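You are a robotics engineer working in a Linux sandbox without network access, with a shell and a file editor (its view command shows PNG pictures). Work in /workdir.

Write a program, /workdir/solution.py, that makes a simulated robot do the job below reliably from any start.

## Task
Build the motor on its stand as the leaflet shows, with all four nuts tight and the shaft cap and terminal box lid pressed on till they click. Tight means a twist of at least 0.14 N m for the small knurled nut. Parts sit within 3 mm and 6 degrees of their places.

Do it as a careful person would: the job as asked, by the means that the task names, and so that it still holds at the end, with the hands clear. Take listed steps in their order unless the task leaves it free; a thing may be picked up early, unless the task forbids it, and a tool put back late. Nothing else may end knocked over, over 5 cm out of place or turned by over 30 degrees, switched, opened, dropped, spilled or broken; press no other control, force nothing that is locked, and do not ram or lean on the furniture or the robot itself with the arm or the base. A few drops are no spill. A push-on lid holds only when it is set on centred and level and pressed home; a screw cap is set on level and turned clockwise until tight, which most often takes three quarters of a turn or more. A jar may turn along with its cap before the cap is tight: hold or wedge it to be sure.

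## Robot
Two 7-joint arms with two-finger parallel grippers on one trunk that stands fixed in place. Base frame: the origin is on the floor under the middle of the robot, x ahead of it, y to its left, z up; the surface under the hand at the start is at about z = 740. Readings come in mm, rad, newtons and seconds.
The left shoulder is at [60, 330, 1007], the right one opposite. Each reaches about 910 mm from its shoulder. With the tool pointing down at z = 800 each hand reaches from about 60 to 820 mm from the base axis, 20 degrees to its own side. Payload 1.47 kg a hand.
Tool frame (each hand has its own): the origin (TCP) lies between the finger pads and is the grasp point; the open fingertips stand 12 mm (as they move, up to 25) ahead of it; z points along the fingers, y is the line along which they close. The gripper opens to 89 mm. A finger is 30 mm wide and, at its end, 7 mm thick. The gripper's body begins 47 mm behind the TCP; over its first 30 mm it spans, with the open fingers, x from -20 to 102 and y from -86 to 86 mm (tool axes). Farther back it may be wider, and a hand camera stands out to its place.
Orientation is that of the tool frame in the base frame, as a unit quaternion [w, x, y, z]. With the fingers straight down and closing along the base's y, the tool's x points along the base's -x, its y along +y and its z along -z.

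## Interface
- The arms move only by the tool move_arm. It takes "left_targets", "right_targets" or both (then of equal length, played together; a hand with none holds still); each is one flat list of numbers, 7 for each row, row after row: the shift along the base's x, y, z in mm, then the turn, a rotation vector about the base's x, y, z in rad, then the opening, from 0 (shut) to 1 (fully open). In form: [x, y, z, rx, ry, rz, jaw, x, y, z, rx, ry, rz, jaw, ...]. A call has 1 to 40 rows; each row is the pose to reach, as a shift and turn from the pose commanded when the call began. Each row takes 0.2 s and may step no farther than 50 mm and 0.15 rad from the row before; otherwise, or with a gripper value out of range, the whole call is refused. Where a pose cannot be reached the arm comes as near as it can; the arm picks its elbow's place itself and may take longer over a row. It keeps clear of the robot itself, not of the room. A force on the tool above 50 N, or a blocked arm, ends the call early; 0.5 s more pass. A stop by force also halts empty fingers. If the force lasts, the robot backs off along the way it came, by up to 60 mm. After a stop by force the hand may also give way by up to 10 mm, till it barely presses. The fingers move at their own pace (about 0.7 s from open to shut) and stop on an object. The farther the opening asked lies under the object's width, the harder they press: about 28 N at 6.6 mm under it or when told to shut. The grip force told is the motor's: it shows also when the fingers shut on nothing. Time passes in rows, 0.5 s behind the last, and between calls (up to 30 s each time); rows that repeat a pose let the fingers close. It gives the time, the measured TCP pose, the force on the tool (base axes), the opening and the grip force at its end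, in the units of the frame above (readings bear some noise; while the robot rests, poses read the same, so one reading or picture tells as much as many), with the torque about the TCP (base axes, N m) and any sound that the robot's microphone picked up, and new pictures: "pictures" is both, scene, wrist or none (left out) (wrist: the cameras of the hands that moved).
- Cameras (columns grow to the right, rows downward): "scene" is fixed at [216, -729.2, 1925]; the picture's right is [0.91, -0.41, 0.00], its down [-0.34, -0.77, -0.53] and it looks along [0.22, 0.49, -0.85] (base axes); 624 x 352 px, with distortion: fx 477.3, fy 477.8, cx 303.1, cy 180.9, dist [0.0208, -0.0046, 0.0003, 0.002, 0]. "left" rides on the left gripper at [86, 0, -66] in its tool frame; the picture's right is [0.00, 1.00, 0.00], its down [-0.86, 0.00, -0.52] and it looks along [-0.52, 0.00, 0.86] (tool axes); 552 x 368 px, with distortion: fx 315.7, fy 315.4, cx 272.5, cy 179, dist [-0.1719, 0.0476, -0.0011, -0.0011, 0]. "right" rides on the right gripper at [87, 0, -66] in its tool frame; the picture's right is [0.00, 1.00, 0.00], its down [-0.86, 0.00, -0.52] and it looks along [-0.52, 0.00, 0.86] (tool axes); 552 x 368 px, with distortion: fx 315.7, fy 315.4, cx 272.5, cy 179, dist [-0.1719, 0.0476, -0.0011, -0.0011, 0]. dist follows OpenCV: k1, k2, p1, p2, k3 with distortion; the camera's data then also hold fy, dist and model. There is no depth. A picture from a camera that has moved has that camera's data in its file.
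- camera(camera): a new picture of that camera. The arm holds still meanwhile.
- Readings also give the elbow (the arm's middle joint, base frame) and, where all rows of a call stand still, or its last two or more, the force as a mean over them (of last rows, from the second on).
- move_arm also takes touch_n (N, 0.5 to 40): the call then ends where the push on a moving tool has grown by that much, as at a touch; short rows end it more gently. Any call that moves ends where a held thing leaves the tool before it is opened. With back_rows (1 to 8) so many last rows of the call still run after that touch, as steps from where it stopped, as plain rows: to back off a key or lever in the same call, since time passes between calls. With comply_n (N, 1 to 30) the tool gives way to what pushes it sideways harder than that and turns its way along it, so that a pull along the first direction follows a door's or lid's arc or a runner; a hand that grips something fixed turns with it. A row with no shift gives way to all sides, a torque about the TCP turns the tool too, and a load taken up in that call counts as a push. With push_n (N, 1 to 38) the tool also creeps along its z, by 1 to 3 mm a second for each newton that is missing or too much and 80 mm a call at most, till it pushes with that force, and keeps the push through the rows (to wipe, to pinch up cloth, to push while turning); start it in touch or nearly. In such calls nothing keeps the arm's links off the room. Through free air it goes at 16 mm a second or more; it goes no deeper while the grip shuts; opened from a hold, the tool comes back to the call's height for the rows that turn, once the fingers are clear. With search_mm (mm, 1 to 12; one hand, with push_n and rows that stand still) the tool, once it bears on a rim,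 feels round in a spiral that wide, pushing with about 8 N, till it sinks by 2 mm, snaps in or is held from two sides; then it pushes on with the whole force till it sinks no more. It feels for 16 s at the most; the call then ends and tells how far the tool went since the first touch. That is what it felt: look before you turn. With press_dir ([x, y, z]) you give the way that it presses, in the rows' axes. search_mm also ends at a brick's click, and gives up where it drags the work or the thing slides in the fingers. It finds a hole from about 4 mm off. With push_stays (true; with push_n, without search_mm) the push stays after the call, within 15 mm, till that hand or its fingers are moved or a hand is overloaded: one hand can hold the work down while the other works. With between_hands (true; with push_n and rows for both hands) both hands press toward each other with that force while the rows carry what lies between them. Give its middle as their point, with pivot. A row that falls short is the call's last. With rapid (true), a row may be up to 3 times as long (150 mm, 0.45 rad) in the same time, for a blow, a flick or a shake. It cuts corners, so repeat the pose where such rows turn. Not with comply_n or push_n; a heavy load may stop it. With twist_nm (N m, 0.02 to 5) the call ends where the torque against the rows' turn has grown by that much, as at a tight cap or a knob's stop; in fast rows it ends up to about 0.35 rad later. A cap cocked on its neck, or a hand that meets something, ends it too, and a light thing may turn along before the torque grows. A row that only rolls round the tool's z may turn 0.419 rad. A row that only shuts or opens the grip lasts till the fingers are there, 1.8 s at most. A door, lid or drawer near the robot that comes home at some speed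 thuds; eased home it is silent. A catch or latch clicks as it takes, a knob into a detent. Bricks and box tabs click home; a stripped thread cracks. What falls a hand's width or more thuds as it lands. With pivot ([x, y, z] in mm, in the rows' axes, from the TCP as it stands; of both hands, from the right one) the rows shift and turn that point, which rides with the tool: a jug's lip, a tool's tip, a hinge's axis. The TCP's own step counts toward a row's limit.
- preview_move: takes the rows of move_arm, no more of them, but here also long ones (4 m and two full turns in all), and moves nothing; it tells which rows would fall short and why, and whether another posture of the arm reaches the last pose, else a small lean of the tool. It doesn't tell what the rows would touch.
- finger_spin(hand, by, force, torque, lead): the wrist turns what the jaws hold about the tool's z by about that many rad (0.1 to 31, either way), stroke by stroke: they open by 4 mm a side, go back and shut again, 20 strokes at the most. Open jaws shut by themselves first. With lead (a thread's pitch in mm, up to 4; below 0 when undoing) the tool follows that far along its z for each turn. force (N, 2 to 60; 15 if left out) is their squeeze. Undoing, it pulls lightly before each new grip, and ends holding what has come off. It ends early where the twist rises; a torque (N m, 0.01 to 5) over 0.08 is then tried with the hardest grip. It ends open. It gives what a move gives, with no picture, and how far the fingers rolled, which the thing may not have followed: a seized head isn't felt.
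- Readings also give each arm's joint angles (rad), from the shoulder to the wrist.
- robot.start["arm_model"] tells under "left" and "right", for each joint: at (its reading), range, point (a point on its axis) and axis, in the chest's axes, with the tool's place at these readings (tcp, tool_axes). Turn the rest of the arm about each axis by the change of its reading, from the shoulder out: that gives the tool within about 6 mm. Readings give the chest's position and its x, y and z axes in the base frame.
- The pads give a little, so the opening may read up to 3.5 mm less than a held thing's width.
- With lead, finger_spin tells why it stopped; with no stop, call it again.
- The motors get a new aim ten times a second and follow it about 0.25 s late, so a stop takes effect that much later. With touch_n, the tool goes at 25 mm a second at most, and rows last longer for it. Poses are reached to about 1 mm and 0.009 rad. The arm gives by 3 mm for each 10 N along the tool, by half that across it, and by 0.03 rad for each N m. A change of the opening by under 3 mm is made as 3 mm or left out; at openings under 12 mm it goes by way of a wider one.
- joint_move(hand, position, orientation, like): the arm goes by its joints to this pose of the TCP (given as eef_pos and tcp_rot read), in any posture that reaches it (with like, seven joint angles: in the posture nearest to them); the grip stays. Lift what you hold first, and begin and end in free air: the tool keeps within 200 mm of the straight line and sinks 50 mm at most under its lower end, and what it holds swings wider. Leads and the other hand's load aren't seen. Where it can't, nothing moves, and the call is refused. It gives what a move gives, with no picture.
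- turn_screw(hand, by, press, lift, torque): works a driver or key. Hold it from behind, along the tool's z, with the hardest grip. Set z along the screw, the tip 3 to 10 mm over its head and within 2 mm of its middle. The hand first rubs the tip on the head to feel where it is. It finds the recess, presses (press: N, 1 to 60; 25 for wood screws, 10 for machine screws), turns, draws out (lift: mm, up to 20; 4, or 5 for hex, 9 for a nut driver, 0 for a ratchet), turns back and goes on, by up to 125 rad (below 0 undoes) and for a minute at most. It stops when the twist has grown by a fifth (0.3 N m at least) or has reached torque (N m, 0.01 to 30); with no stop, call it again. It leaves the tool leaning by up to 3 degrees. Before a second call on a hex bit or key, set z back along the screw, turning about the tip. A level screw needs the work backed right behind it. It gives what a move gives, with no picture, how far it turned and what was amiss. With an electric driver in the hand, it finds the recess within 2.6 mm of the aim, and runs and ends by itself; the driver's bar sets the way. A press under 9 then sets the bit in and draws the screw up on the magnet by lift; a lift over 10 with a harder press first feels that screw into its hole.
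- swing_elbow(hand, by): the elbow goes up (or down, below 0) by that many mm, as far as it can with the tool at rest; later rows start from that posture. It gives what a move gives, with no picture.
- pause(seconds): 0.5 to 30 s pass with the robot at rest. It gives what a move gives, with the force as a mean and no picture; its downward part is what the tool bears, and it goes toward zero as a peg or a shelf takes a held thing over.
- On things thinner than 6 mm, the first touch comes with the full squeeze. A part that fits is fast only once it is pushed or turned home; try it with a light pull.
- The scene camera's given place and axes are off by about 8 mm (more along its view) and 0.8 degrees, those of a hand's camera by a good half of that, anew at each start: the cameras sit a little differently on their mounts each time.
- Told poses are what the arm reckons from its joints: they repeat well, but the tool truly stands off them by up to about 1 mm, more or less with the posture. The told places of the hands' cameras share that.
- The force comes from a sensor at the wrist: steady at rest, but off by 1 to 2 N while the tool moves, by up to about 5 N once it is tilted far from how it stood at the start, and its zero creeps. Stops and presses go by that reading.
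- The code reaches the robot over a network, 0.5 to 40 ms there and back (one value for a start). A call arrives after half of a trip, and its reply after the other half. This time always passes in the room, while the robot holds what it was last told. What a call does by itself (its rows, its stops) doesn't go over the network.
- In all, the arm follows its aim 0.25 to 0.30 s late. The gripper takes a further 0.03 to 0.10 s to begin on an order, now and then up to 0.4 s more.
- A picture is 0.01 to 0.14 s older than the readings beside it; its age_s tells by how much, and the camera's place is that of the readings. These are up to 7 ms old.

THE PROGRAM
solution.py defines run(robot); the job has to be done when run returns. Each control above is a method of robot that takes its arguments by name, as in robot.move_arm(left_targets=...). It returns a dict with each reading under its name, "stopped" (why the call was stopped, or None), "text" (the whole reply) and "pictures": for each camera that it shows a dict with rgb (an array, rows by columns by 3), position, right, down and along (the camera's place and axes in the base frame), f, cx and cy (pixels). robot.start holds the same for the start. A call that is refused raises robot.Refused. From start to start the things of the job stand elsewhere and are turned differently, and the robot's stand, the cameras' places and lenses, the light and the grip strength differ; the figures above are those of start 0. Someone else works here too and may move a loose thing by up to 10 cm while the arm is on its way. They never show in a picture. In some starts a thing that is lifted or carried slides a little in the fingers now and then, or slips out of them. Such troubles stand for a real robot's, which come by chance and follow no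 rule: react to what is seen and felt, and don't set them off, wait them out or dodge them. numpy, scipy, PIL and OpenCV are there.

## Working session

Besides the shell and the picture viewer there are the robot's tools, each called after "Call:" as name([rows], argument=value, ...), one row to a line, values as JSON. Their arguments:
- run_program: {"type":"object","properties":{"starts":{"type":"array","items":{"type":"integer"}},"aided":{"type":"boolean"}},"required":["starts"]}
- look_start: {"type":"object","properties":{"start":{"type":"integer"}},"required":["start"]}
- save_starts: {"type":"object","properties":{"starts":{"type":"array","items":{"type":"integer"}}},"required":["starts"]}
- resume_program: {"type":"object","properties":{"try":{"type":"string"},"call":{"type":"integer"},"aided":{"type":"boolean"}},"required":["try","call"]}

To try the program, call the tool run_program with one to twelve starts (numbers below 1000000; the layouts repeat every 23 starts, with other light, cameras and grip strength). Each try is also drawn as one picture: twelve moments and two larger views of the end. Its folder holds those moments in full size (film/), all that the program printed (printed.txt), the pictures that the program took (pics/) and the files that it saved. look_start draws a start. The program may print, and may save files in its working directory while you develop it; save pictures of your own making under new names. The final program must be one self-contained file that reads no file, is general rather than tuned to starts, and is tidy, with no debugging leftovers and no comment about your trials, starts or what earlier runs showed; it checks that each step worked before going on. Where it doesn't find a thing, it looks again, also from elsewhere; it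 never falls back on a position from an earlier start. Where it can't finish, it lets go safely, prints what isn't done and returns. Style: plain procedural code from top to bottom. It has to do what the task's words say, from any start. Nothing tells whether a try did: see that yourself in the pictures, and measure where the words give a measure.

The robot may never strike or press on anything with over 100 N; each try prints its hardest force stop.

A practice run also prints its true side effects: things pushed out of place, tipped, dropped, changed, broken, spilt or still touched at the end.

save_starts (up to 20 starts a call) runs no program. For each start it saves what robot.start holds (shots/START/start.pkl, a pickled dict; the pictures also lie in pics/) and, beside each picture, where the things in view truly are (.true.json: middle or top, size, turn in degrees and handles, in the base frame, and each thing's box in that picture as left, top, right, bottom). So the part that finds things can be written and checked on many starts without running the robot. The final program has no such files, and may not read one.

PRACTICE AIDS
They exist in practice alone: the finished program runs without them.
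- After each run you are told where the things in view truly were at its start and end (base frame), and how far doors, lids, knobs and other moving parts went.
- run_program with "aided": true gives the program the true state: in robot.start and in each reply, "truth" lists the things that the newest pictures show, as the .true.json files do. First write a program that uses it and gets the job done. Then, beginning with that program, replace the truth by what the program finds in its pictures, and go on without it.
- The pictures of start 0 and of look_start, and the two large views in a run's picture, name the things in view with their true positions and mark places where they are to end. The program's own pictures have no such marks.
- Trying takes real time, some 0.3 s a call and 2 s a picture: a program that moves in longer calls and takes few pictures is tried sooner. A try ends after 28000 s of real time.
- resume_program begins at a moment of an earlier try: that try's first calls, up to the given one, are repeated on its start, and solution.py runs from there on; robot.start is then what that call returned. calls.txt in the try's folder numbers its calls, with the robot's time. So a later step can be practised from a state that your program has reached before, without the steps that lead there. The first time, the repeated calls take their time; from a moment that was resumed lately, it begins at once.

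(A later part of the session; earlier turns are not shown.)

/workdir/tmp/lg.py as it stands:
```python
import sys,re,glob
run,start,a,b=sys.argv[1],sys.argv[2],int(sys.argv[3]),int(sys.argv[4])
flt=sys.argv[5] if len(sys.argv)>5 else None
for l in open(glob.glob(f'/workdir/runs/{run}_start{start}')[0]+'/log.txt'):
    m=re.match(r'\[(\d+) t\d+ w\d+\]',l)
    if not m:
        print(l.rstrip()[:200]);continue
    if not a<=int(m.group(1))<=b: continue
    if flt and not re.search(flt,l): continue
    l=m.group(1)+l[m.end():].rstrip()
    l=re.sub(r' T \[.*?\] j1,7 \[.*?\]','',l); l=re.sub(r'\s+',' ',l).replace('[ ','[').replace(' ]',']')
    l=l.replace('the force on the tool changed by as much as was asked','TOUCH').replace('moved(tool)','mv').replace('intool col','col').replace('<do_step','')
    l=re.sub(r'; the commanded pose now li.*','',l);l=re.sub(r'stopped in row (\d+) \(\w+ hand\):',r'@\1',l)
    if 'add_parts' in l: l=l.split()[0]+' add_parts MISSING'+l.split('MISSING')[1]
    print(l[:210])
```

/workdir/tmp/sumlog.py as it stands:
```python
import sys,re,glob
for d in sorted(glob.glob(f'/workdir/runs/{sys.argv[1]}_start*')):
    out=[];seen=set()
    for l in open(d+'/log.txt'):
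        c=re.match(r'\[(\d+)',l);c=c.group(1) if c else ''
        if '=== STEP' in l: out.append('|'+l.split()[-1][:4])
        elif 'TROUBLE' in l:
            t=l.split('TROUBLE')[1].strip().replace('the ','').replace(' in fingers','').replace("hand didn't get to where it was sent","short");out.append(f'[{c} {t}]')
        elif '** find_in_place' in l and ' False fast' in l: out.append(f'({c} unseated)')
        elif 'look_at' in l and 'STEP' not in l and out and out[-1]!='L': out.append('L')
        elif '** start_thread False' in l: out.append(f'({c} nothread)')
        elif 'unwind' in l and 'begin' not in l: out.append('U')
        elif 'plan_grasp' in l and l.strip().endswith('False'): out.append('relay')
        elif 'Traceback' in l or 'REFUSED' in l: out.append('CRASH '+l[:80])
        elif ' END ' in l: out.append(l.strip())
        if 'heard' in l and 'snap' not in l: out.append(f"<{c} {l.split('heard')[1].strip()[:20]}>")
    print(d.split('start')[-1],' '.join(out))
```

Call:
run_program(starts=[2012,2014,2015,2016,2017,2018,2019,2020,2021,2022,2023,2027], aided=true)

```text
start 2012: the program ran to its end; ended at 817 s after 366 calls; force stops 0; side effects: none; picture: runs/037_start2012/film.png
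truly, at the start (base frame, mm): motor flange stand middle [466.0, 128.0, 798.0], turned -100.0 degrees; preload washer middle [397.0, 312.0, 759.0], turned -72.0 degrees; ball bearing middle [379.0, 401.0, 744.0], turned -5.0 degrees; fan motor stator middle [501.0, 507.0, 762.0], turned 168.0 degrees; cage rotor middle [527.0, 338.0, 822.0], turned -107.0 degrees; brass spacer middle [408.0, 485.0, 744.0], turned 25.0 degrees; ball bearing middle [630.0, 289.0, 744.0], turned 132.0 degrees; rear end shield middle [637.0, 158.0, 757.0], turned 125.0 degrees; shaft seal middle [640.0, -13.0, 744.0], turned 14.0 degrees; cooling fan middle [702.0, -226.0, 752.0], turned 71.0 degrees; run capacitor middle [657.0, 461.0, 771.0], turned -65.0 degrees; small knurled nut middle [399.0, -124.0, 750.0], turned 160.0 degrees; small knurled nut middle [330.0, 50.0, 750.0], turned -93.0 degrees; small knurled nut middle [395.0, -221.0, 750.0], turned -165.0 degrees; small knurled nut middle [355.0, 90.0, 750.0], turned -171.0 degrees; shaft cap middle [497.0, -112.0, 747.0], turned -152.0 degrees
truly, at the end (base frame, mm): motor flange stand middle [466.0, 128.0, 798.0], turned -100.0 degrees; fan motor stator middle [467.0, 130.0, 814.0], turned 79.0 degrees; rear end shield middle [466.0, 130.0, 841.0], turned 80.0 degrees; cooling fan middle [466.0, 130.0, 882.0], turned 106.0 degrees; run capacitor middle [478.0, 198.0, 819.0], turned 59.0 degrees; small knurled nut middle [429.0, 104.0, 858.0], turned -88.0 degrees; small knurled nut middle [440.0, 167.0, 858.0], turned 9.0 degrees; small knurled nut middle [503.0, 156.0, 858.0], turned -24.0 degrees; small knurled nut middle [492.0, 93.0, 858.0], turned 147.0 degrees; shaft cap middle [466.0, 130.0, 902.0], turned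 -133.0 degrees; terminal box lid middle [452.0, 53.0, 818.0], turned 170.0 degrees; rotor holder middle [526.0, 338.0, 765.0], turned -108.0 degrees; washer rest middle [397.0, 312.0, 749.0], turned -72.0 degrees; red pole coil middle [525.0, -574.0, 752.0], turned 0.0 degrees; red pole coil middle [613.0, -574.0, 752.0], turned -10.0 degrees; green pole coil middle [525.0, -662.0, 752.0], turned 170.0 degrees

start 2014: the program ran to its end; ended at 914 s after 433 calls; force stops 0; side effects: none; picture: runs/037_start2014/film.png
truly, at the start (base frame, mm): motor flange stand middle [555.0, -3.0, 798.0], turned -97.0 degrees; preload washer middle [471.0, 194.0, 759.0], turned -69.0 degrees; ball bearing middle [548.0, 145.0, 744.0], turned -58.0 degrees; fan motor stator middle [446.0, 432.0, 762.0], turned 22.0 degrees; cage rotor middle [632.0, 210.0, 822.0], turned -81.0 degrees; brass spacer middle [418.0, -93.0, 744.0], turned -4.0 degrees; ball bearing middle [333.0, 183.0, 744.0], turned -148.0 degrees; rear end shield middle [479.0, -179.0, 757.0], turned 5.0 degrees; shaft seal middle [342.0, -245.0, 744.0], turned 158.0 degrees; cooling fan middle [613.0, -329.0, 752.0], turned -46.0 degrees; run capacitor middle [381.0, 71.0, 771.0], turned 137.0 degrees; small knurled nut middle [704.0, -121.0, 750.0], turned -38.0 degrees; small knurled nut middle [521.0, -456.0, 750.0], turned 2.0 degrees; small knurled nut middle [459.0, -380.0, 750.0], turned 107.0 degrees; small knurled nut middle [500.0, -255.0, 750.0], turned 101.0 degrees; shaft cap middle [698.0, -244.0, 747.0], turned -62.0 degrees
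truly, at the end (base frame, mm): motor flange stand middle [555.0, -3.0, 798.0], turned -97.0 degrees; fan motor stator middle [555.0, -1.0, 814.0], turned -7.0 degrees; rear end shield middle [555.0, -1.0, 841.0], turned -7.0 degrees; cooling fan middle [555.0, -1.0, 882.0], turned 0.0 degrees; run capacitor middle [564.0, 67.0, 819.0], turned 75.0 degrees; small knurled nut middle [590.0, 27.0, 858.0], turned -158.0 degrees; small knurled nut middle [519.0, -29.0, 858.0], turned -66.0 degrees; small knurled nut middle [527.0, 35.0, 858.0], turned -47.0 degrees; shaft cap middle [555.0, -1.0, 902.0], turned -40.0 degrees; terminal box lid middle [545.0, -78.0, 818.0], turned -97.0 degrees; short stepped mandrel middle [510.0, 570.0, 793.0], turned -90.0 degrees; washer rest middle [471.0, 194.0, 749.0], turned -69.0 degrees; rotor holder middle [630.0, 210.0, 765.0], turned -81.0 degrees

start 2015: the program ran to its end; ended at 864 s after 399 calls; force stops 0; side effects: none; picture: runs/037_start2015/film.png
truly, at the start (base frame, mm): motor flange stand middle [516.0, -54.0, 798.0], turned -101.0 degrees; preload washer middle [345.0, 71.0, 759.0], turned -79.0 degrees; ball bearing middle [349.0, 185.0, 744.0], turned 88.0 degrees; fan motor stator middle [357.0, 355.0, 762.0], turned 177.0 degrees; cage rotor middle [520.0, 215.0, 822.0], turned -118.0 degrees; brass spacer middle [434.0, 343.0, 744.0], turned -109.0 degrees; ball bearing middle [384.0, -64.0, 744.0], turned 35.0 degrees; rear end shield middle [471.0, -257.0, 757.0], turned -154.0 degrees; shaft seal middle [524.0, -367.0, 744.0], turned 47.0 degrees; cooling fan middle [382.0, -412.0, 752.0], turned 45.0 degrees; run capacitor middle [650.0, -140.0, 771.0], turned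 153.0 degrees; small knurled nut middle [314.0, -40.0, 750.0], turned -26.0 degrees; small knurled nut middle [604.0, -211.0, 750.0], turned 79.0 degrees; small knurled nut middle [298.0, -202.0, 750.0], turned -13.0 degrees; small knurled nut middle [545.0, -456.0, 750.0], turned -25.0 degrees; shaft cap middle [281.0, -123.0, 747.0], turned 109.0 degrees
truly, at the end (base frame, mm): motor flange stand middle [516.0, -54.0, 798.0], turned -101.0 degrees; ball bearing middle [516.0, -52.0, 850.0], turned 78.0 degrees; fan motor stator middle [517.0, -52.0, 814.0], turned 79.0 degrees; cage rotor middle [516.0, -52.0, 830.0], turned -144.0 degrees; rear end shield middle [517.0, -52.0, 841.0], turned -101.0 degrees; cooling fan middle [516.0, -52.0, 882.0], turned 99.0 degrees; run capacitor middle [530.0, 16.0, 819.0], turned -38.0 degrees; small knurled nut middle [491.0, -14.0, 858.0], turned 89.0 degrees; small knurled nut middle [479.0, -77.0, 858.0], turned 137.0 degrees; small knurled nut middle [554.0, -27.0, 858.0], turned 143.0 degrees; shaft cap middle [516.0, -52.0, 902.0], turned 100.0 degrees; terminal box lid middle [501.0, -128.0, 818.0], turned 169.0 degrees; short stepped mandrel middle [460.0, 520.0, 793.0], turned -90.0 degrees; rotor holder middle [520.0, 215.0, 765.0], turned -118.0 degrees

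start 2016: the program ran to its end; ended at 883 s after 420 calls; force stops 0; side effects: none; picture: runs/037_start2016/film.png
truly, at the start (base frame, mm): motor flange stand middle [587.0, 52.0, 798.0], turned -100.0 degrees; preload washer middle [447.0, 189.0, 759.0], turned -116.0 degrees; ball bearing middle [724.0, 209.0, 744.0], turned 157.0 degrees; fan motor stator middle [563.0, 266.0, 762.0], turned 11.0 degrees; cage rotor middle [731.0, 329.0, 822.0], turned -106.0 degrees; brass spacer middle [464.0, 292.0, 744.0], turned -129.0 degrees; ball bearing middle [447.0, 56.0, 744.0], turned -4.0 degrees; rear end shield middle [655.0, -157.0, 757.0], turned -95.0 degrees; shaft seal middle [469.0, -68.0, 744.0], turned 164.0 degrees; cooling fan middle [627.0, -277.0, 752.0], turned -17.0 degrees; run capacitor middle [575.0, 392.0, 771.0], turned 156.0 degrees; small knurled nut middle [508.0, -161.0, 750.0], turned -14.0 degrees; small knurled nut middle [773.0, -87.0, 750.0], turned 52.0 degrees; small knurled nut middle [535.0, -323.0, 750.0], turned 169.0 degrees; small knurled nut middle [463.0, -174.0, 750.0], turned 98.0 degrees; shaft cap middle [755.0, -181.0, 747.0], turned -17.0 degrees
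truly, at the end (base frame, mm): motor flange stand middle [587.0, 52.0, 798.0], turned -100.0 degrees; fan motor stator middle [588.0, 53.0, 814.0], turned -10.0 degrees; rear end shield middle [588.0, 54.0, 841.0], turned -100.0 degrees; cooling fan middle [588.0, 53.0, 882.0], turned 19.0 degrees; run capacitor middle [601.0, 122.0, 819.0], turned -79.0 degrees; small knurled nut middle [562.0, 91.0, 858.0], turned 134.0 degrees; small knurled nut middle [613.0, 16.0, 858.0], turned 47.0 degrees; small knurled nut middle [625.0, 79.0, 858.0], turned -62.0 degrees; small knurled nut middle [550.0, 28.0, 858.0], turned -110.0 degrees; shaft cap middle [588.0, 53.0, 902.0], turned 2.0 degrees; terminal box lid middle [574.0, -23.0, 818.0], turned -10.0 degrees; short stepped mandrel middle [560.0, 620.0, 793.0], turned -90.0 degrees; washer rest middle [447.0, 189.0, 749.0], turned -116.0 degrees; red pole coil middle [575.0, -674.0, 752.0], turned 0.0 degrees

start 2017: the program ran to its end; ended at 881 s after 414 calls; force stops 0; side effects: none; picture: runs/037_start2017/film.png
truly, at the start (base frame, mm): motor flange stand middle [607.0, 41.0, 798.0], turned 29.0 degrees; preload washer middle [516.0, 239.0, 759.0], turned -82.0 degrees; ball bearing middle [427.0, 43.0, 744.0], turned -178.0 degrees; fan motor stator middle [619.0, 223.0, 762.0], turned 102.0 degrees; cage rotor middle [786.0, 322.0, 822.0], turned -73.0 degrees; brass spacer middle [414.0, 166.0, 744.0], turned -16.0 degrees; ball bearing middle [598.0, 313.0, 744.0], turned -177.0 degrees; rear end shield middle [819.0, -257.0, 757.0], turned -90.0 degrees; shaft seal middle [399.0, -176.0, 744.0], turned 34.0 degrees; cooling fan middle [641.0, -145.0, 752.0], turned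 40.0 degrees; run capacitor middle [412.0, 119.0, 771.0], turned 153.0 degrees; small knurled nut middle [478.0, -192.0, 750.0], turned -130.0 degrees; small knurled nut middle [550.0, -297.0, 750.0], turned 152.0 degrees; small knurled nut middle [492.0, -344.0, 750.0], turned 152.0 degrees; small knurled nut middle [500.0, -102.0, 750.0], turned -2.0 degrees; shaft cap middle [640.0, -299.0, 747.0], turned 9.0 degrees
truly, at the end (base frame, mm): motor flange stand middle [607.0, 41.0, 798.0], turned 29.0 degrees; fan motor stator middle [606.0, 40.0, 814.0], turned 30.0 degrees; rear end shield middle [606.0, 40.0, 841.0], turned -60.0 degrees; cooling fan middle [605.0, 40.0, 882.0], turned 55.0 degrees; run capacitor middle [545.0, 6.0, 819.0], turned 2.0 degrees; small knurled nut middle [593.0, -3.0, 858.0], turned 13.0 degrees; small knurled nut middle [561.0, 53.0, 858.0], turned -61.0 degrees; small knurled nut middle [617.0, 84.0, 858.0], turned 143.0 degrees; shaft cap middle [605.0, 40.0, 902.0], turned 39.0 degrees; short stepped mandrel middle [560.0, 620.0, 793.0], turned -90.0 degrees; washer rest middle [516.0, 239.0, 749.0], turned -82.0 degrees; red pole coil middle [575.0, -674.0, 752.0], turned 0.0 degrees

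start 2018: the program ran to its end; ended at 922 s after 432 calls; force stops 0; side effects: none; picture: runs/037_start2018/film.png
truly, at the start (base frame, mm): motor flange stand middle [631.0, -29.0, 798.0], turned -91.0 degrees; preload washer middle [447.0, 146.0, 759.0], turned -65.0 degrees; ball bearing middle [513.0, -105.0, 744.0], turned -1.0 degrees; fan motor stator middle [613.0, 156.0, 762.0], turned -40.0 degrees; cage rotor middle [649.0, 288.0, 822.0], turned -117.0 degrees; brass spacer middle [464.0, 233.0, 744.0], turned -163.0 degrees; ball bearing middle [812.0, 185.0, 744.0], turned 39.0 degrees; rear end shield middle [837.0, -332.0, 757.0], turned 93.0 degrees; shaft seal middle [727.0, -260.0, 744.0], turned -15.0 degrees; cooling fan middle [553.0, -301.0, 752.0], turned 20.0 degrees; run capacitor middle [612.0, -193.0, 771.0], turned 120.0 degrees; small knurled nut middle [423.0, -365.0, 750.0], turned 93.0 degrees; small knurled nut middle [516.0, 55.0, 750.0], turned -30.0 degrees; small knurled nut middle [429.0, -51.0, 750.0], turned -59.0 degrees; small knurled nut middle [731.0, -332.0, 750.0], turned 46.0 degrees; shaft cap middle [540.0, -207.0, 747.0], turned -92.0 degrees
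truly, at the end (base frame, mm): motor flange stand middle [631.0, -29.0, 798.0], turned -91.0 degrees; fan motor stator middle [631.0, -26.0, 814.0], turned 0.0 degrees; rear end shield middle [631.0, -26.0, 841.0], turned 89.0 degrees; cooling fan middle [631.0, -26.0, 882.0], turned 49.0 degrees; run capacitor middle [632.0, 43.0, 819.0], turned -61.0 degrees; small knurled nut middle [663.0, 5.0, 858.0], turned -134.0 degrees; small knurled nut middle [599.0, 6.0, 858.0], turned 39.0 degrees; small knurled nut middle [598.0, -58.0, 858.0], turned -166.0 degrees; shaft cap middle [631.0, -26.0, 902.0], turned -79.0 degrees; terminal box lid middle [630.0, -105.0, 818.0], turned 179.0 degrees; rotor holder middle [649.0, 288.0, 765.0], turned -117.0 degrees

start 2019: the program ran to its end; ended at 828 s after 378 calls; force stops 0; side effects: none; picture: runs/037_start2019/film.png
truly, at the start (base frame, mm): motor flange stand middle [590.0, 59.0, 798.0], turned 166.0 degrees; preload washer middle [375.0, 280.0, 759.0], turned -92.0 degrees; ball bearing middle [666.0, 191.0, 744.0], turned 19.0 degrees; fan motor stator middle [401.0, 48.0, 762.0], turned 166.0 degrees; cage rotor middle [528.0, 426.0, 822.0], turned -67.0 degrees; brass spacer middle [508.0, 340.0, 744.0], turned -59.0 degrees; ball bearing middle [592.0, 255.0, 744.0], turned -170.0 degrees; rear end shield middle [507.0, -103.0, 757.0], turned 128.0 degrees; shaft seal middle [407.0, -87.0, 744.0], turned 55.0 degrees; cooling fan middle [542.0, -234.0, 752.0], turned -70.0 degrees; run capacitor middle [500.0, 269.0, 771.0], turned 48.0 degrees; small knurled nut middle [379.0, -163.0, 750.0], turned 161.0 degrees; small knurled nut middle [613.0, -139.0, 750.0], turned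 -107.0 degrees; small knurled nut middle [502.0, -321.0, 750.0], turned 137.0 degrees; small knurled nut middle [445.0, -247.0, 750.0], turned -86.0 degrees; shaft cap middle [461.0, -319.0, 747.0], turned 98.0 degrees
truly, at the end (base frame, mm): motor flange stand middle [590.0, 59.0, 798.0], turned 166.0 degrees; fan motor stator middle [592.0, 59.0, 814.0], turned 165.0 degrees; rear end shield middle [592.0, 60.0, 841.0], turned 166.0 degrees; cooling fan middle [592.0, 59.0, 882.0], turned -38.0 degrees; run capacitor middle [659.0, 42.0, 819.0], turned 49.0 degrees; small knurled nut middle [631.0, 82.0, 858.0], turned -117.0 degrees; small knurled nut middle [553.0, 36.0, 858.0], turned -92.0 degrees; small knurled nut middle [615.0, 20.0, 858.0], turned -83.0 degrees; small knurled nut middle [569.0, 98.0, 858.0], turned 92.0 degrees; terminal box lid middle [516.0, 78.0, 818.0], turned -14.0 degrees; rotor holder middle [528.0, 426.0, 765.0], turned -67.0 degrees; washer rest middle [375.0, 280.0, 749.0], turned -92.0 degrees; red pole coil middle [525.0, -624.0, 752.0], turned 0.0 degrees; red pole coil middle [613.0, -624.0, 752.0], turned -10.0 degrees; green pole coil middle [525.0, -712.0, 752.0], turned 170.0 degrees

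start 2020: the program ran to its end; ended at 915 s after 393 calls; force stops 0; side effects: none; picture: runs/037_start2020/film.png
truly, at the start (base frame, mm): motor flange stand middle [633.0, -11.0, 798.0], turned -89.0 degrees; preload washer middle [508.0, 143.0, 759.0], turned -108.0 degrees; ball bearing middle [544.0, 357.0, 744.0], turned 16.0 degrees; fan motor stator middle [549.0, 263.0, 762.0], turned 127.0 degrees; cage rotor middle [674.0, 255.0, 822.0], turned -101.0 degrees; brass spacer middle [604.0, 363.0, 744.0], turned 94.0 degrees; ball bearing middle [427.0, 97.0, 744.0], turned 12.0 degrees; rear end shield middle [570.0, -197.0, 757.0], turned 105.0 degrees; shaft seal middle [524.0, -305.0, 744.0], turned -113.0 degrees; cooling fan middle [649.0, -336.0, 752.0], turned 31.0 degrees; run capacitor middle [766.0, -28.0, 771.0], turned 155.0 degrees; small knurled nut middle [528.0, -105.0, 750.0], turned -127.0 degrees; small knurled nut middle [482.0, -128.0, 750.0], turned -139.0 degrees; small knurled nut middle [524.0, 54.0, 750.0], turned -51.0 degrees; small knurled nut middle [487.0, 5.0, 750.0], turned 163.0 degrees; shaft cap middle [475.0, -300.0, 747.0], turned -122.0 degrees
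truly, at the end (base frame, mm): motor flange stand middle [633.0, -11.0, 798.0], turned -89.0 degrees; fan motor stator middle [633.0, -9.0, 814.0], turned -180.0 degrees; cage rotor middle [633.0, -9.0, 830.0], turned -132.0 degrees; rear end shield middle [633.0, -9.0, 841.0], turned 91.0 degrees; cooling fan middle [633.0, -9.0, 882.0], turned 62.0 degrees; run capacitor middle [632.0, 61.0, 819.0], turned -130.0 degrees; small knurled nut middle [665.0, -40.0, 858.0], turned -159.0 degrees; small knurled nut middle [665.0, 24.0, 858.0], turned 37.0 degrees; small knurled nut middle [602.0, -41.0, 858.0], turned -104.0 degrees; shaft cap middle [633.0, -9.0, 902.0], turned -91.0 degrees; short stepped mandrel middle [610.0, 570.0, 793.0], turned -90.0 degrees; washer rest middle [508.0, 143.0, 749.0], turned -108.0 degrees; rotor holder middle [674.0, 255.0, 765.0], turned -101.0 degrees

start 2021: the program ran to its end; ended at 894 s after 391 calls; force stops 0; side effects: none; picture: runs/037_start2021/film.png
truly, at the start (base frame, mm): motor flange stand middle [479.0, -8.0, 798.0], turned 37.0 degrees; preload washer middle [386.0, 184.0, 759.0], turned -85.0 degrees; ball bearing middle [443.0, 352.0, 744.0], turned 147.0 degrees; fan motor stator middle [506.0, 183.0, 762.0], turned 44.0 degrees; cage rotor middle [528.0, 315.0, 822.0], turned -84.0 degrees; brass spacer middle [720.0, 108.0, 744.0], turned -38.0 degrees; ball bearing middle [352.0, 344.0, 744.0], turned 39.0 degrees; rear end shield middle [436.0, -200.0, 757.0], turned 145.0 degrees; shaft seal middle [451.0, -432.0, 744.0], turned 6.0 degrees; cooling fan middle [480.0, -351.0, 752.0], turned 69.0 degrees; run capacitor middle [672.0, 203.0, 771.0], turned -177.0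 degrees; small knurled nut middle [325.0, -243.0, 750.0], turned -20.0 degrees; small knurled nut middle [336.0, -180.0, 750.0], turned 123.0 degrees; small knurled nut middle [628.0, -298.0, 750.0], turned 44.0 degrees; small knurled nut middle [702.0, -252.0, 750.0], turned -28.0 degrees; shaft cap middle [600.0, -407.0, 747.0], turned -85.0 degrees
truly, at the end (base frame, mm): motor flange stand middle [479.0, -8.0, 798.0], turned 37.0 degrees; fan motor stator middle [478.0, -9.0, 814.0], turned -53.0 degrees; rear end shield middle [478.0, -9.0, 841.0], turned 127.0 degrees; cooling fan middle [478.0, -9.0, 882.0], turned 105.0 degrees; run capacitor middle [423.0, -51.0, 819.0], turned -170.0 degrees; small knurled nut middle [472.0, -54.0, 858.0], turned 140.0 degrees; small knurled nut middle [433.0, -3.0, 858.0], turned -125.0 degrees; small knurled nut middle [523.0, -15.0, 858.0], turned 142.0 degrees; shaft cap middle [478.0, -9.0, 902.0], turned -33.0 degrees; rotor holder middle [528.0, 315.0, 765.0], turned -84.0 degrees; washer rest middle [386.0, 184.0, 749.0], turned -85.0 degrees

start 2022: the program ran to its end; ended at 811 s after 370 calls; force stops 0; side effects: none; picture: runs/037_start2022/film.png
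truly, at the start (base frame, mm): motor flange stand middle [504.0, 80.0, 798.0], turned -180.0 degrees; preload washer middle [361.0, 277.0, 759.0], turned -91.0 degrees; ball bearing middle [339.0, 468.0, 744.0], turned 155.0 degrees; fan motor stator middle [587.0, 239.0, 762.0], turned -82.0 degrees; cage rotor middle [501.0, 424.0, 822.0], turned -118.0 degrees; brass spacer middle [474.0, 306.0, 744.0], turned -33.0 degrees; ball bearing middle [439.0, 193.0, 744.0], turned -64.0 degrees; rear end shield middle [400.0, -93.0, 757.0], turned -89.0 degrees; shaft seal middle [508.0, -245.0, 744.0], turned -162.0 degrees; cooling fan middle [692.0, -224.0, 752.0], turned -74.0 degrees; run capacitor middle [678.0, -2.0, 771.0], turned -142.0 degrees; small knurled nut middle [571.0, -58.0, 750.0], turned 71.0 degrees; small knurled nut middle [330.0, 56.0, 750.0], turned 119.0 degrees; small knurled nut middle [565.0, -330.0, 750.0], turned 5.0 degrees; small knurled nut middle [646.0, -128.0, 750.0], turned -156.0 degrees; shaft cap middle [422.0, -206.0, 747.0], turned 35.0 degrees
truly, at the end (base frame, mm): motor flange stand middle [504.0, 80.0, 798.0], turned -180.0 degrees; fan motor stator middle [507.0, 80.0, 814.0], turned -180.0 degrees; cage rotor middle [507.0, 80.0, 830.0], turned -164.0 degrees; rear end shield middle [507.0, 81.0, 841.0], turned -90.0 degrees; cooling fan middle [507.0, 80.0, 882.0], turned -40.0 degrees; run capacitor middle [576.0, 80.0, 819.0], turned 68.0 degrees; small knurled nut middle [538.0, 112.0, 858.0], turned 180.0 degrees; small knurled nut middle [475.0, 48.0, 858.0], turned 91.0 degrees; small knurled nut middle [539.0, 48.0, 858.0], turned 164.0 degrees; small knurled nut middle [474.0, 112.0, 858.0], turned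 88.0 degrees; shaft cap middle [507.0, 80.0, 902.0], turned 64.0 degrees; terminal box lid middle [428.0, 80.0, 818.0], turned 180.0 degrees; rotor holder middle [501.0, 424.0, 765.0], turned -119.0 degrees; washer rest middle [361.0, 277.0, 749.0], turned -91.0 degrees; red pole coil middle [613.0, -624.0, 752.0], turned -10.0 degrees

start 2023: the program ran to its end; ended at 914 s after 430 calls; force stops 0; side effects: none; picture: runs/037_start2023/film.png
truly, at the start (base frame, mm): motor flange stand middle [569.0, -71.0, 798.0], turned -91.0 degrees; preload washer middle [474.0, 167.0, 759.0], turned -94.0 degrees; ball bearing middle [394.0, 178.0, 744.0], turned 103.0 degrees; fan motor stator middle [371.0, -33.0, 762.0], turned 78.0 degrees; cage rotor middle [658.0, 163.0, 822.0], turned -69.0 degrees; brass spacer middle [375.0, 133.0, 744.0], turned -63.0 degrees; ball bearing middle [491.0, 264.0, 744.0], turned 172.0 degrees; rear end shield middle [420.0, -174.0, 757.0], turned 134.0 degrees; shaft seal middle [561.0, -347.0, 744.0], turned -174.0 degrees; cooling fan middle [720.0, -217.0, 752.0], turned 16.0 degrees; run capacitor middle [695.0, -22.0, 771.0], turned 144.0 degrees; small knurled nut middle [681.0, -477.0, 750.0], turned -67.0 degrees; small knurled nut middle [358.0, 54.0, 750.0], turned -125.0 degrees; small knurled nut middle [389.0, -302.0, 750.0], turned 17.0 degrees; small knurled nut middle [438.0, -428.0, 750.0], turned 36.0 degrees; shaft cap middle [500.0, -474.0, 747.0], turned 31.0 degrees
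truly, at the end (base frame, mm): motor flange stand middle [569.0, -71.0, 798.0], turned -91.0 degrees; fan motor stator middle [570.0, -69.0, 814.0], turned 180.0 degrees; cage rotor middle [570.0, -69.0, 830.0], turned -86.0 degrees; rear end shield middle [570.0, -69.0, 841.0], turned 179.0 degrees; shaft seal middle [570.0, -69.0, 863.0], turned -145.0 degrees; cooling fan middle [569.0, -69.0, 882.0], turned 36.0 degrees; run capacitor middle [570.0, 1.0, 819.0], turned -52.0 degrees; small knurled nut middle [601.0, -101.0, 858.0], turned -32.0 degrees; small knurled nut middle [538.0, -36.0, 858.0], turned 173.0 degrees; terminal box lid middle [568.0, -147.0, 818.0], turned -91.0 degrees; washer rest middle [474.0, 167.0, 749.0], turned -94.0 degrees

start 2027: the program ran to its end; ended at 972 s after 456 calls; force stops 0; side effects: none; picture: runs/037_start2027/film.png
truly, at the start (base frame, mm): motor flange stand middle [716.0, 106.0, 798.0], turned 5.0 degrees; preload washer middle [469.0, 285.0, 759.0], turned -84.0 degrees; ball bearing middle [501.0, 141.0, 744.0], turned -100.0 degrees; fan motor stator middle [609.0, 268.0, 762.0], turned -149.0 degrees; cage rotor middle [785.0, 438.0, 822.0], turned -77.0 degrees; brass spacer middle [528.0, 407.0, 744.0], turned 170.0 degrees; ball bearing middle [620.0, 492.0, 744.0], turned -146.0 degrees; rear end shield middle [530.0, 28.0, 757.0], turned -14.0 degrees; shaft seal middle [425.0, -36.0, 744.0], turned -24.0 degrees; cooling fan middle [700.0, -137.0, 752.0], turned 42.0 degrees; run capacitor middle [693.0, 442.0, 771.0], turned -42.0 degrees; small knurled nut middle [564.0, 133.0, 750.0], turned -46.0 degrees; small knurled nut middle [513.0, -187.0, 750.0], turned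 -87.0 degrees; small knurled nut middle [452.0, 133.0, 750.0], turned -129.0 degrees; small knurled nut middle [585.0, -163.0, 750.0], turned -43.0 degrees; shaft cap middle [500.0, -74.0, 747.0], turned 164.0 degrees
truly, at the end (base frame, mm): motor flange stand middle [686.0, 123.0, 798.0], turned -5.0 degrees; fan motor stator middle [685.0, 123.0, 814.0], turned -4.0 degrees; rear end shield middle [684.0, 123.0, 841.0], turned -5.0 degrees; cooling fan middle [685.0, 123.0, 882.0], turned 79.0 degrees; run capacitor middle [615.0, 128.0, 819.0], turned 148.0 degrees; small knurled nut middle [719.0, 152.0, 858.0], turned -108.0 degrees; small knurled nut middle [655.0, 157.0, 858.0], turned 42.0 degrees; small knurled nut middle [650.0, 94.0, 858.0], turned 0.0 degrees; small knurled nut middle [713.0, 88.0, 858.0], turned 92.0 degrees; shaft cap middle [684.0, 123.0, 902.0], turned -172.0 degrees; terminal box lid middle [762.0, 116.0, 819.0], turned 175.0 degrees; washer rest middle [469.0, 285.0, 749.0], turned -84.0 degrees; red pole coil middle [625.0, -574.0, 752.0], turned 0.0 degrees; green pole coil middle [625.0, -662.0, 752.0], turned 170.0 degrees
```

```bash
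cd /workdir; python3 tmp/sumlog.py 037; grep -h finger_spin runs/037*/log.txt | grep -vc "rose to"; cat tmp/inject_off.py
```

```text
2012 |wash |bear |stat |roto |spac |bear |shie |nut |nut |nut |nut |seal |fan |cap |lid |capa [366 t817 w2114] END 16 rss 327
2014 |wash |bear |stat |roto |spac |bear |shie |nut |nut [206 nut slipped out of fingers] L |nut |nut |seal |fan |cap |lid |capa [408 capacitor slipped out of fingers] L [433 t914 w2357] END 16 rss 332
2015 |wash |bear L [73 fingers didn't get hold of bearing] |stat |roto |spac |bear |shie |nut |nut |nut |nut |seal |fan |cap |lid |capa [399 t864 w2249] END 16 rss 329
2016 |wash |bear |stat |roto |spac |bear |shie |nut relay |nut |nut |nut |seal |fan |cap |lid relay |capa [420 t883 w2277] END 16 rss 327
2017 |wash |bear L |stat |roto |spac relay |bear |shie relay [164 shield slipped out of fingers] L |nut |nut |nut |nut |seal |fan |cap |lid |capa [414 t881 w2304] END 16 rss 335
2018 |wash |bear |stat L |roto |spac |bear relay |shie relay |nut |nut |nut |nut |seal |fan |cap |lid relay |capa [432 t922 w2366] END 16 rss 332
2019 |wash |bear |stat |roto |spac |bear |shie |nut |nut |nut |nut |seal |fan |cap |lid |capa [378 t828 w2171] END 16 rss 323
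2020 |wash |bear |stat |roto |spac |bear |shie |nut |nut (220 unseated) |nut |nut |seal |fan |cap |lid |capa relay [393 t915 w2436] END 16 rss 330
2021 |wash |bear |stat |roto |spac |bear |shie |nut |nut |nut U |nut |seal L |fan |cap |lid |capa [391 t894 w2331] END 16 rss 332
2022 |wash |bear |stat |roto |spac |bear |shie |nut |nut |nut |nut |seal |fan |cap |lid |capa [370 t810 w2242] END 16 rss 332
2023 |wash |bear |stat relay |roto |spac relay |bear |shie |nut relay |nut |nut |nut |seal |fan |cap |lid |capa [430 t914 w2421] END 16 rss 335
2027 |wash |bear |stat |roto |spac |bear |shie |nut |nut |nut relay |nut |seal |fan relay |cap |lid |capa [456 t972 w2436] END 16 rss 343
3
import random
RND=random.Random(START)
DEV['goon']=True;DEV['cap']=6300
DROPS={i:RND.random() for i,s in enumerate(STEPS) if RND.random()<(0.45 if s.kind=='nut' else 0.7)}
_travel=travel;_call=call
def call(control,**kw):
    if 'openlast' in DEV:
        key=[k for k in kw if 'targets' in k][0];rows=np.array(kw[key]).reshape(-1,7)
        rows[-3:,6]=DEV.pop('openlast');kw[key]=rows.ravel().tolist()
    return _call(control,**kw)
def travel(name,place,yaw,pitch,gap=None,within=8.):
    h=hands[name]
    if h['held'] and state['done'] in DROPS:
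        f=DROPS.pop(state['done'])
        R=route(name,place,yaw,pitch,25.)
        if len(R)>3:
            P=np.array([h['p']]+[r[0] for r in R]);S=np.cumsum(np.linalg.norm(np.diff(P,axis=0),axis=1))
            D=60+f*(min(450,S[-1]-10)-60);k=int(np.searchsorted(S,D))
            if k>8: move(name,R[:k-4],step=28)
            DEV['openlast']=min(h['gap']+8,88.8)/88.8
            move(name,R[(k-4 if k>8 else 0):k+1],step=28)
            p=held_pose(name)[0];log('INJECT TROUBLE drop',h['kind'],f'h{p[2]-740:.0f} s{apart(p,state["stand"][0]):.0f}')
            check_hold(name,move(name,gap=h['jaw']*FULL_GAP,rest=2))
    return _travel(name,place,yaw,pitch,gap,within)
_bring=bring
def bring(step):
    DEV['br',state['done']]=DEV.get(('br',state['done']),0)+1
    if DEV['br',state['done']]>(14 if step.kind=='washer' else 8): raise Trouble("dev limit wasn't found wasn't found")
    _bring(step)
```

```bash
cd /workdir; cp tmp/inject_off.py tmp/inject.py; python3 tmp/lg.py 037 2020 195 235 | grep -v "  *fit\|fit follow" | cut -c1-170 | head -60
```

```text
195 L close_on<grasp 2 p [524. 53.9 777.3] tip 12.3 yaw 30/0 gap 20.8 28N F [0.1 0.1 0.2]
196 L rise<grasp 3 p [524. 54.2 802.1] tip 37.1 yaw 30/0 gap 20.8 28N F [0.1 0.1 -0.8]
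196 ** grasp
197 L travel<line_up 28 p [538.2 47.7 870.1] tip 105.1 yaw 198/0 gap 20.8 28N F [0. 0. -0.8]
198 L travel<line_up 18 p [600.3 22.8 907.6] tip 142.6 yaw 302/0 gap 20.8 28N F [0.2 -0.4 -1.]
199 ** measure_hold held [-0.2 -0. 37.1] level 0.1
200 L settle<line_up 2 p [600.3 22.9 899.6] tip 134.6 yaw 302/0 gap 20.8 28N F [0.3 0.2 -0.8]
201 L lower<feel_in 6 p [600.6 22.8 891.4] tip 126.4 yaw 302/0 gap 20.5 28N F [0.2 0.5 -0.4] @5 TOUCH
201 ** lower nut foot 114.2
202 L roll<start_thread 13 p [600.6 22.8 890.2] tip 125.2 yaw 6/0 gap 20.1 28N F [0.8 1.3 4.2]
203 L start_thread<set_in 8 p [600.6 22.8 890.2] tip 125.2 yaw 6/1 gap 20.1 28N F [1.1 0. 0.] @7 TOUCH
203 ** start_thread True foot 113.0
204 L roll<screw_down 14 p [600.3 22.7 890.1] tip 125.4 yaw 303/0 gap 29.1 0N F [0.2 -0.4 -0.5]
205 L settle<screw_down 2 p [599.8 22.8 888.] tip 123.3 yaw 303/0 gap 29.1 0N F [0.5 0.1 -0.3]
206 L settle<screw_down 2 p [601. 23.1 889.2] tip 124.5 yaw 303/0 gap 29.1 0N F [0.1 0.3 -0.7]
207 L settle<screw_down 2 p [599.8 23. 887.9] tip 123.2 yaw 303/0 gap 29.1 0N F [0.4 -0.3 -0.1]
208 L settle<screw_down 2 p [600.9 22.9 889.] tip 124.3 yaw 303/0 gap 29.1 0N F [0. 0.3 -0.4]
209 L roll<screw_down 14 p [600.3 22.9 888.3] tip 123.3 yaw 7/0 gap 20.1 17N F [-2.5 0.8 -0.2]
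210 L roll<screw_down 14 p [600.6 21.9 889.7] tip 125.0 yaw 303/0 gap 29.4 0N F [-0.1 -0.3 -0.4]
211 L roll<screw_down 14 p [600.9 22.9 889.] tip 124.0 yaw 121/-0 gap 20.1 17N F [1. 0.2 -0.7] @11 the torque grew by the amount asked; the commanded pose is now the meas
212 L screw_down<set_in finger_spin p [600.8 22.5 888.3] tip 123.7 yaw 72/0 gap 31.3 0N F [-0.6 0. -0.2] fingers rolled: 3.997 | strokes: 3
213 L roll<screw_down 5 p [600.8 23. 888.7] tip 124.1 yaw 154/0 gap 31.3 0N F [0.2 0.3 -0.2]
214 L screw_down<set_in finger_spin p [600.9 22.8 887.8] tip 123.2 yaw 106/1 gap 31.3 0N F [0.1 0. -0.6] fingers rolled: 3.997 | strokes: 3
215 L roll<screw_down 4 p [601.1 23.1 888.1] tip 123.5 yaw 154/1 gap 31.3 0N F [0.3 -0.1 -0.3]
216 L screw_down<set_in finger_spin p [601.1 22.3 887.3] tip 122.7 yaw 106/1 gap 31.6 0N F [0.4 0.1 -0.5] fingers rolled: 3.997 | strokes: 3
217 L roll<screw_down 4 p [600.8 22.2 887.1] tip 122.5 yaw 154/1 gap 31.6 0N F [0.1 0.3 -0.6]
218 L open_fingers<set_in 2 p [601.1 22.2 887.3] tip 123.4 yaw 154/1 gap 39.7 0N F [0.3 0.1 -0.5]
218 ** set_in
219 L travel<find_in_place 2 p [601. 23.4 917.3] tip 153.4 yaw 154/1 gap 39.7 0N F [0.3 0. -0.6]
220 ** find_in_place nut 110.6 False fast False
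221 L travel<follow_up 26 p [599.5 23.7 908.8] tip 144.1 yaw 6/0 gap 29.4 0N F [0.1 0.1 -0.6]
222 L roll<screw_down 14 p [601. 23.9 909.2] tip 144.5 yaw 302/0 gap 29.4 0N F [0.2 0.2 -0.6]
223 L settle<screw_down 3 p [599.9 22.5 888.3] tip 123.6 yaw 302/0 gap 29.4 0N F [0.4 -0.2 -0.4]
224 L settle<screw_down 2 p [601.1 24.1 888.3] tip 123.6 yaw 302/0 gap 29.4 0N F [0.3 -0.1 -0.6]
225 L settle<screw_down 2 p [601.3 22.7 888.2] tip 123.5 yaw 302/0 gap 29.4 0N F [0. -0.1 -0.6]
226 L roll<screw_down 14 p [601.1 22.9 887.2] tip 122.2 yaw 6/0 gap 20.5 17N F [0.2 1.4 -0.4]
227 L roll<screw_down 14 p [601.1 22.4 887.6] tip 122.9 yaw 302/0 gap 29.4 0N F [-0.2 -0.1 -0.4]
228 L roll<screw_down 14 p [601.3 23. 887.] tip 122.0 yaw 6/0 gap 20.1 16N F [0.5 0.2 -0.7]
229 L roll<screw_down 14 p [600.7 21.6 889.] tip 124.3 yaw 302/0 gap 29.4 0N F [-0.2 -0.1 -0.4]
230 L roll<screw_down 14 p [601.4 22.4 888.6] tip 123.6 yaw 147/-0 gap 20.1 16N F [0.5 0.6 -0.8] @10 the torque grew by the amount asked; the commanded pose is now the me
231 L screw_down<follow_up finger_spin p [601. 22.9 887.3] tip 122.7 yaw 129/-0 gap 31.3 0N F [-0.1 0.7 -0.4] fingers rolled: 0.175 | strokes: 2 | stopped: the twist at t
232 L open_fingers<follow_up 2 p [601. 22.9 887.2] tip 123.2 yaw 129/-0 gap 39.1 0N F [0. 0.3 -0.3]
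232 ** follow_up
233 L travel<find_in_place 2 p [600.7 22.3 917.9] tip 153.9 yaw 129/-0 gap 39.1 0N F [-0.4 0. -0.2]
234 ** find_in_place nut 107.5 True fast True
234 ** follow_up
234 === STEP 9 nut
234 ** plan_grasp nut [486.9 5.3 740.] -> right -120 0 True
235 L travel<park 14 p [400.8 419.8 1059.4] tip 295.4 yaw 174/0 gap 39.1 0N F [0.4 0.3 -0.4]
```

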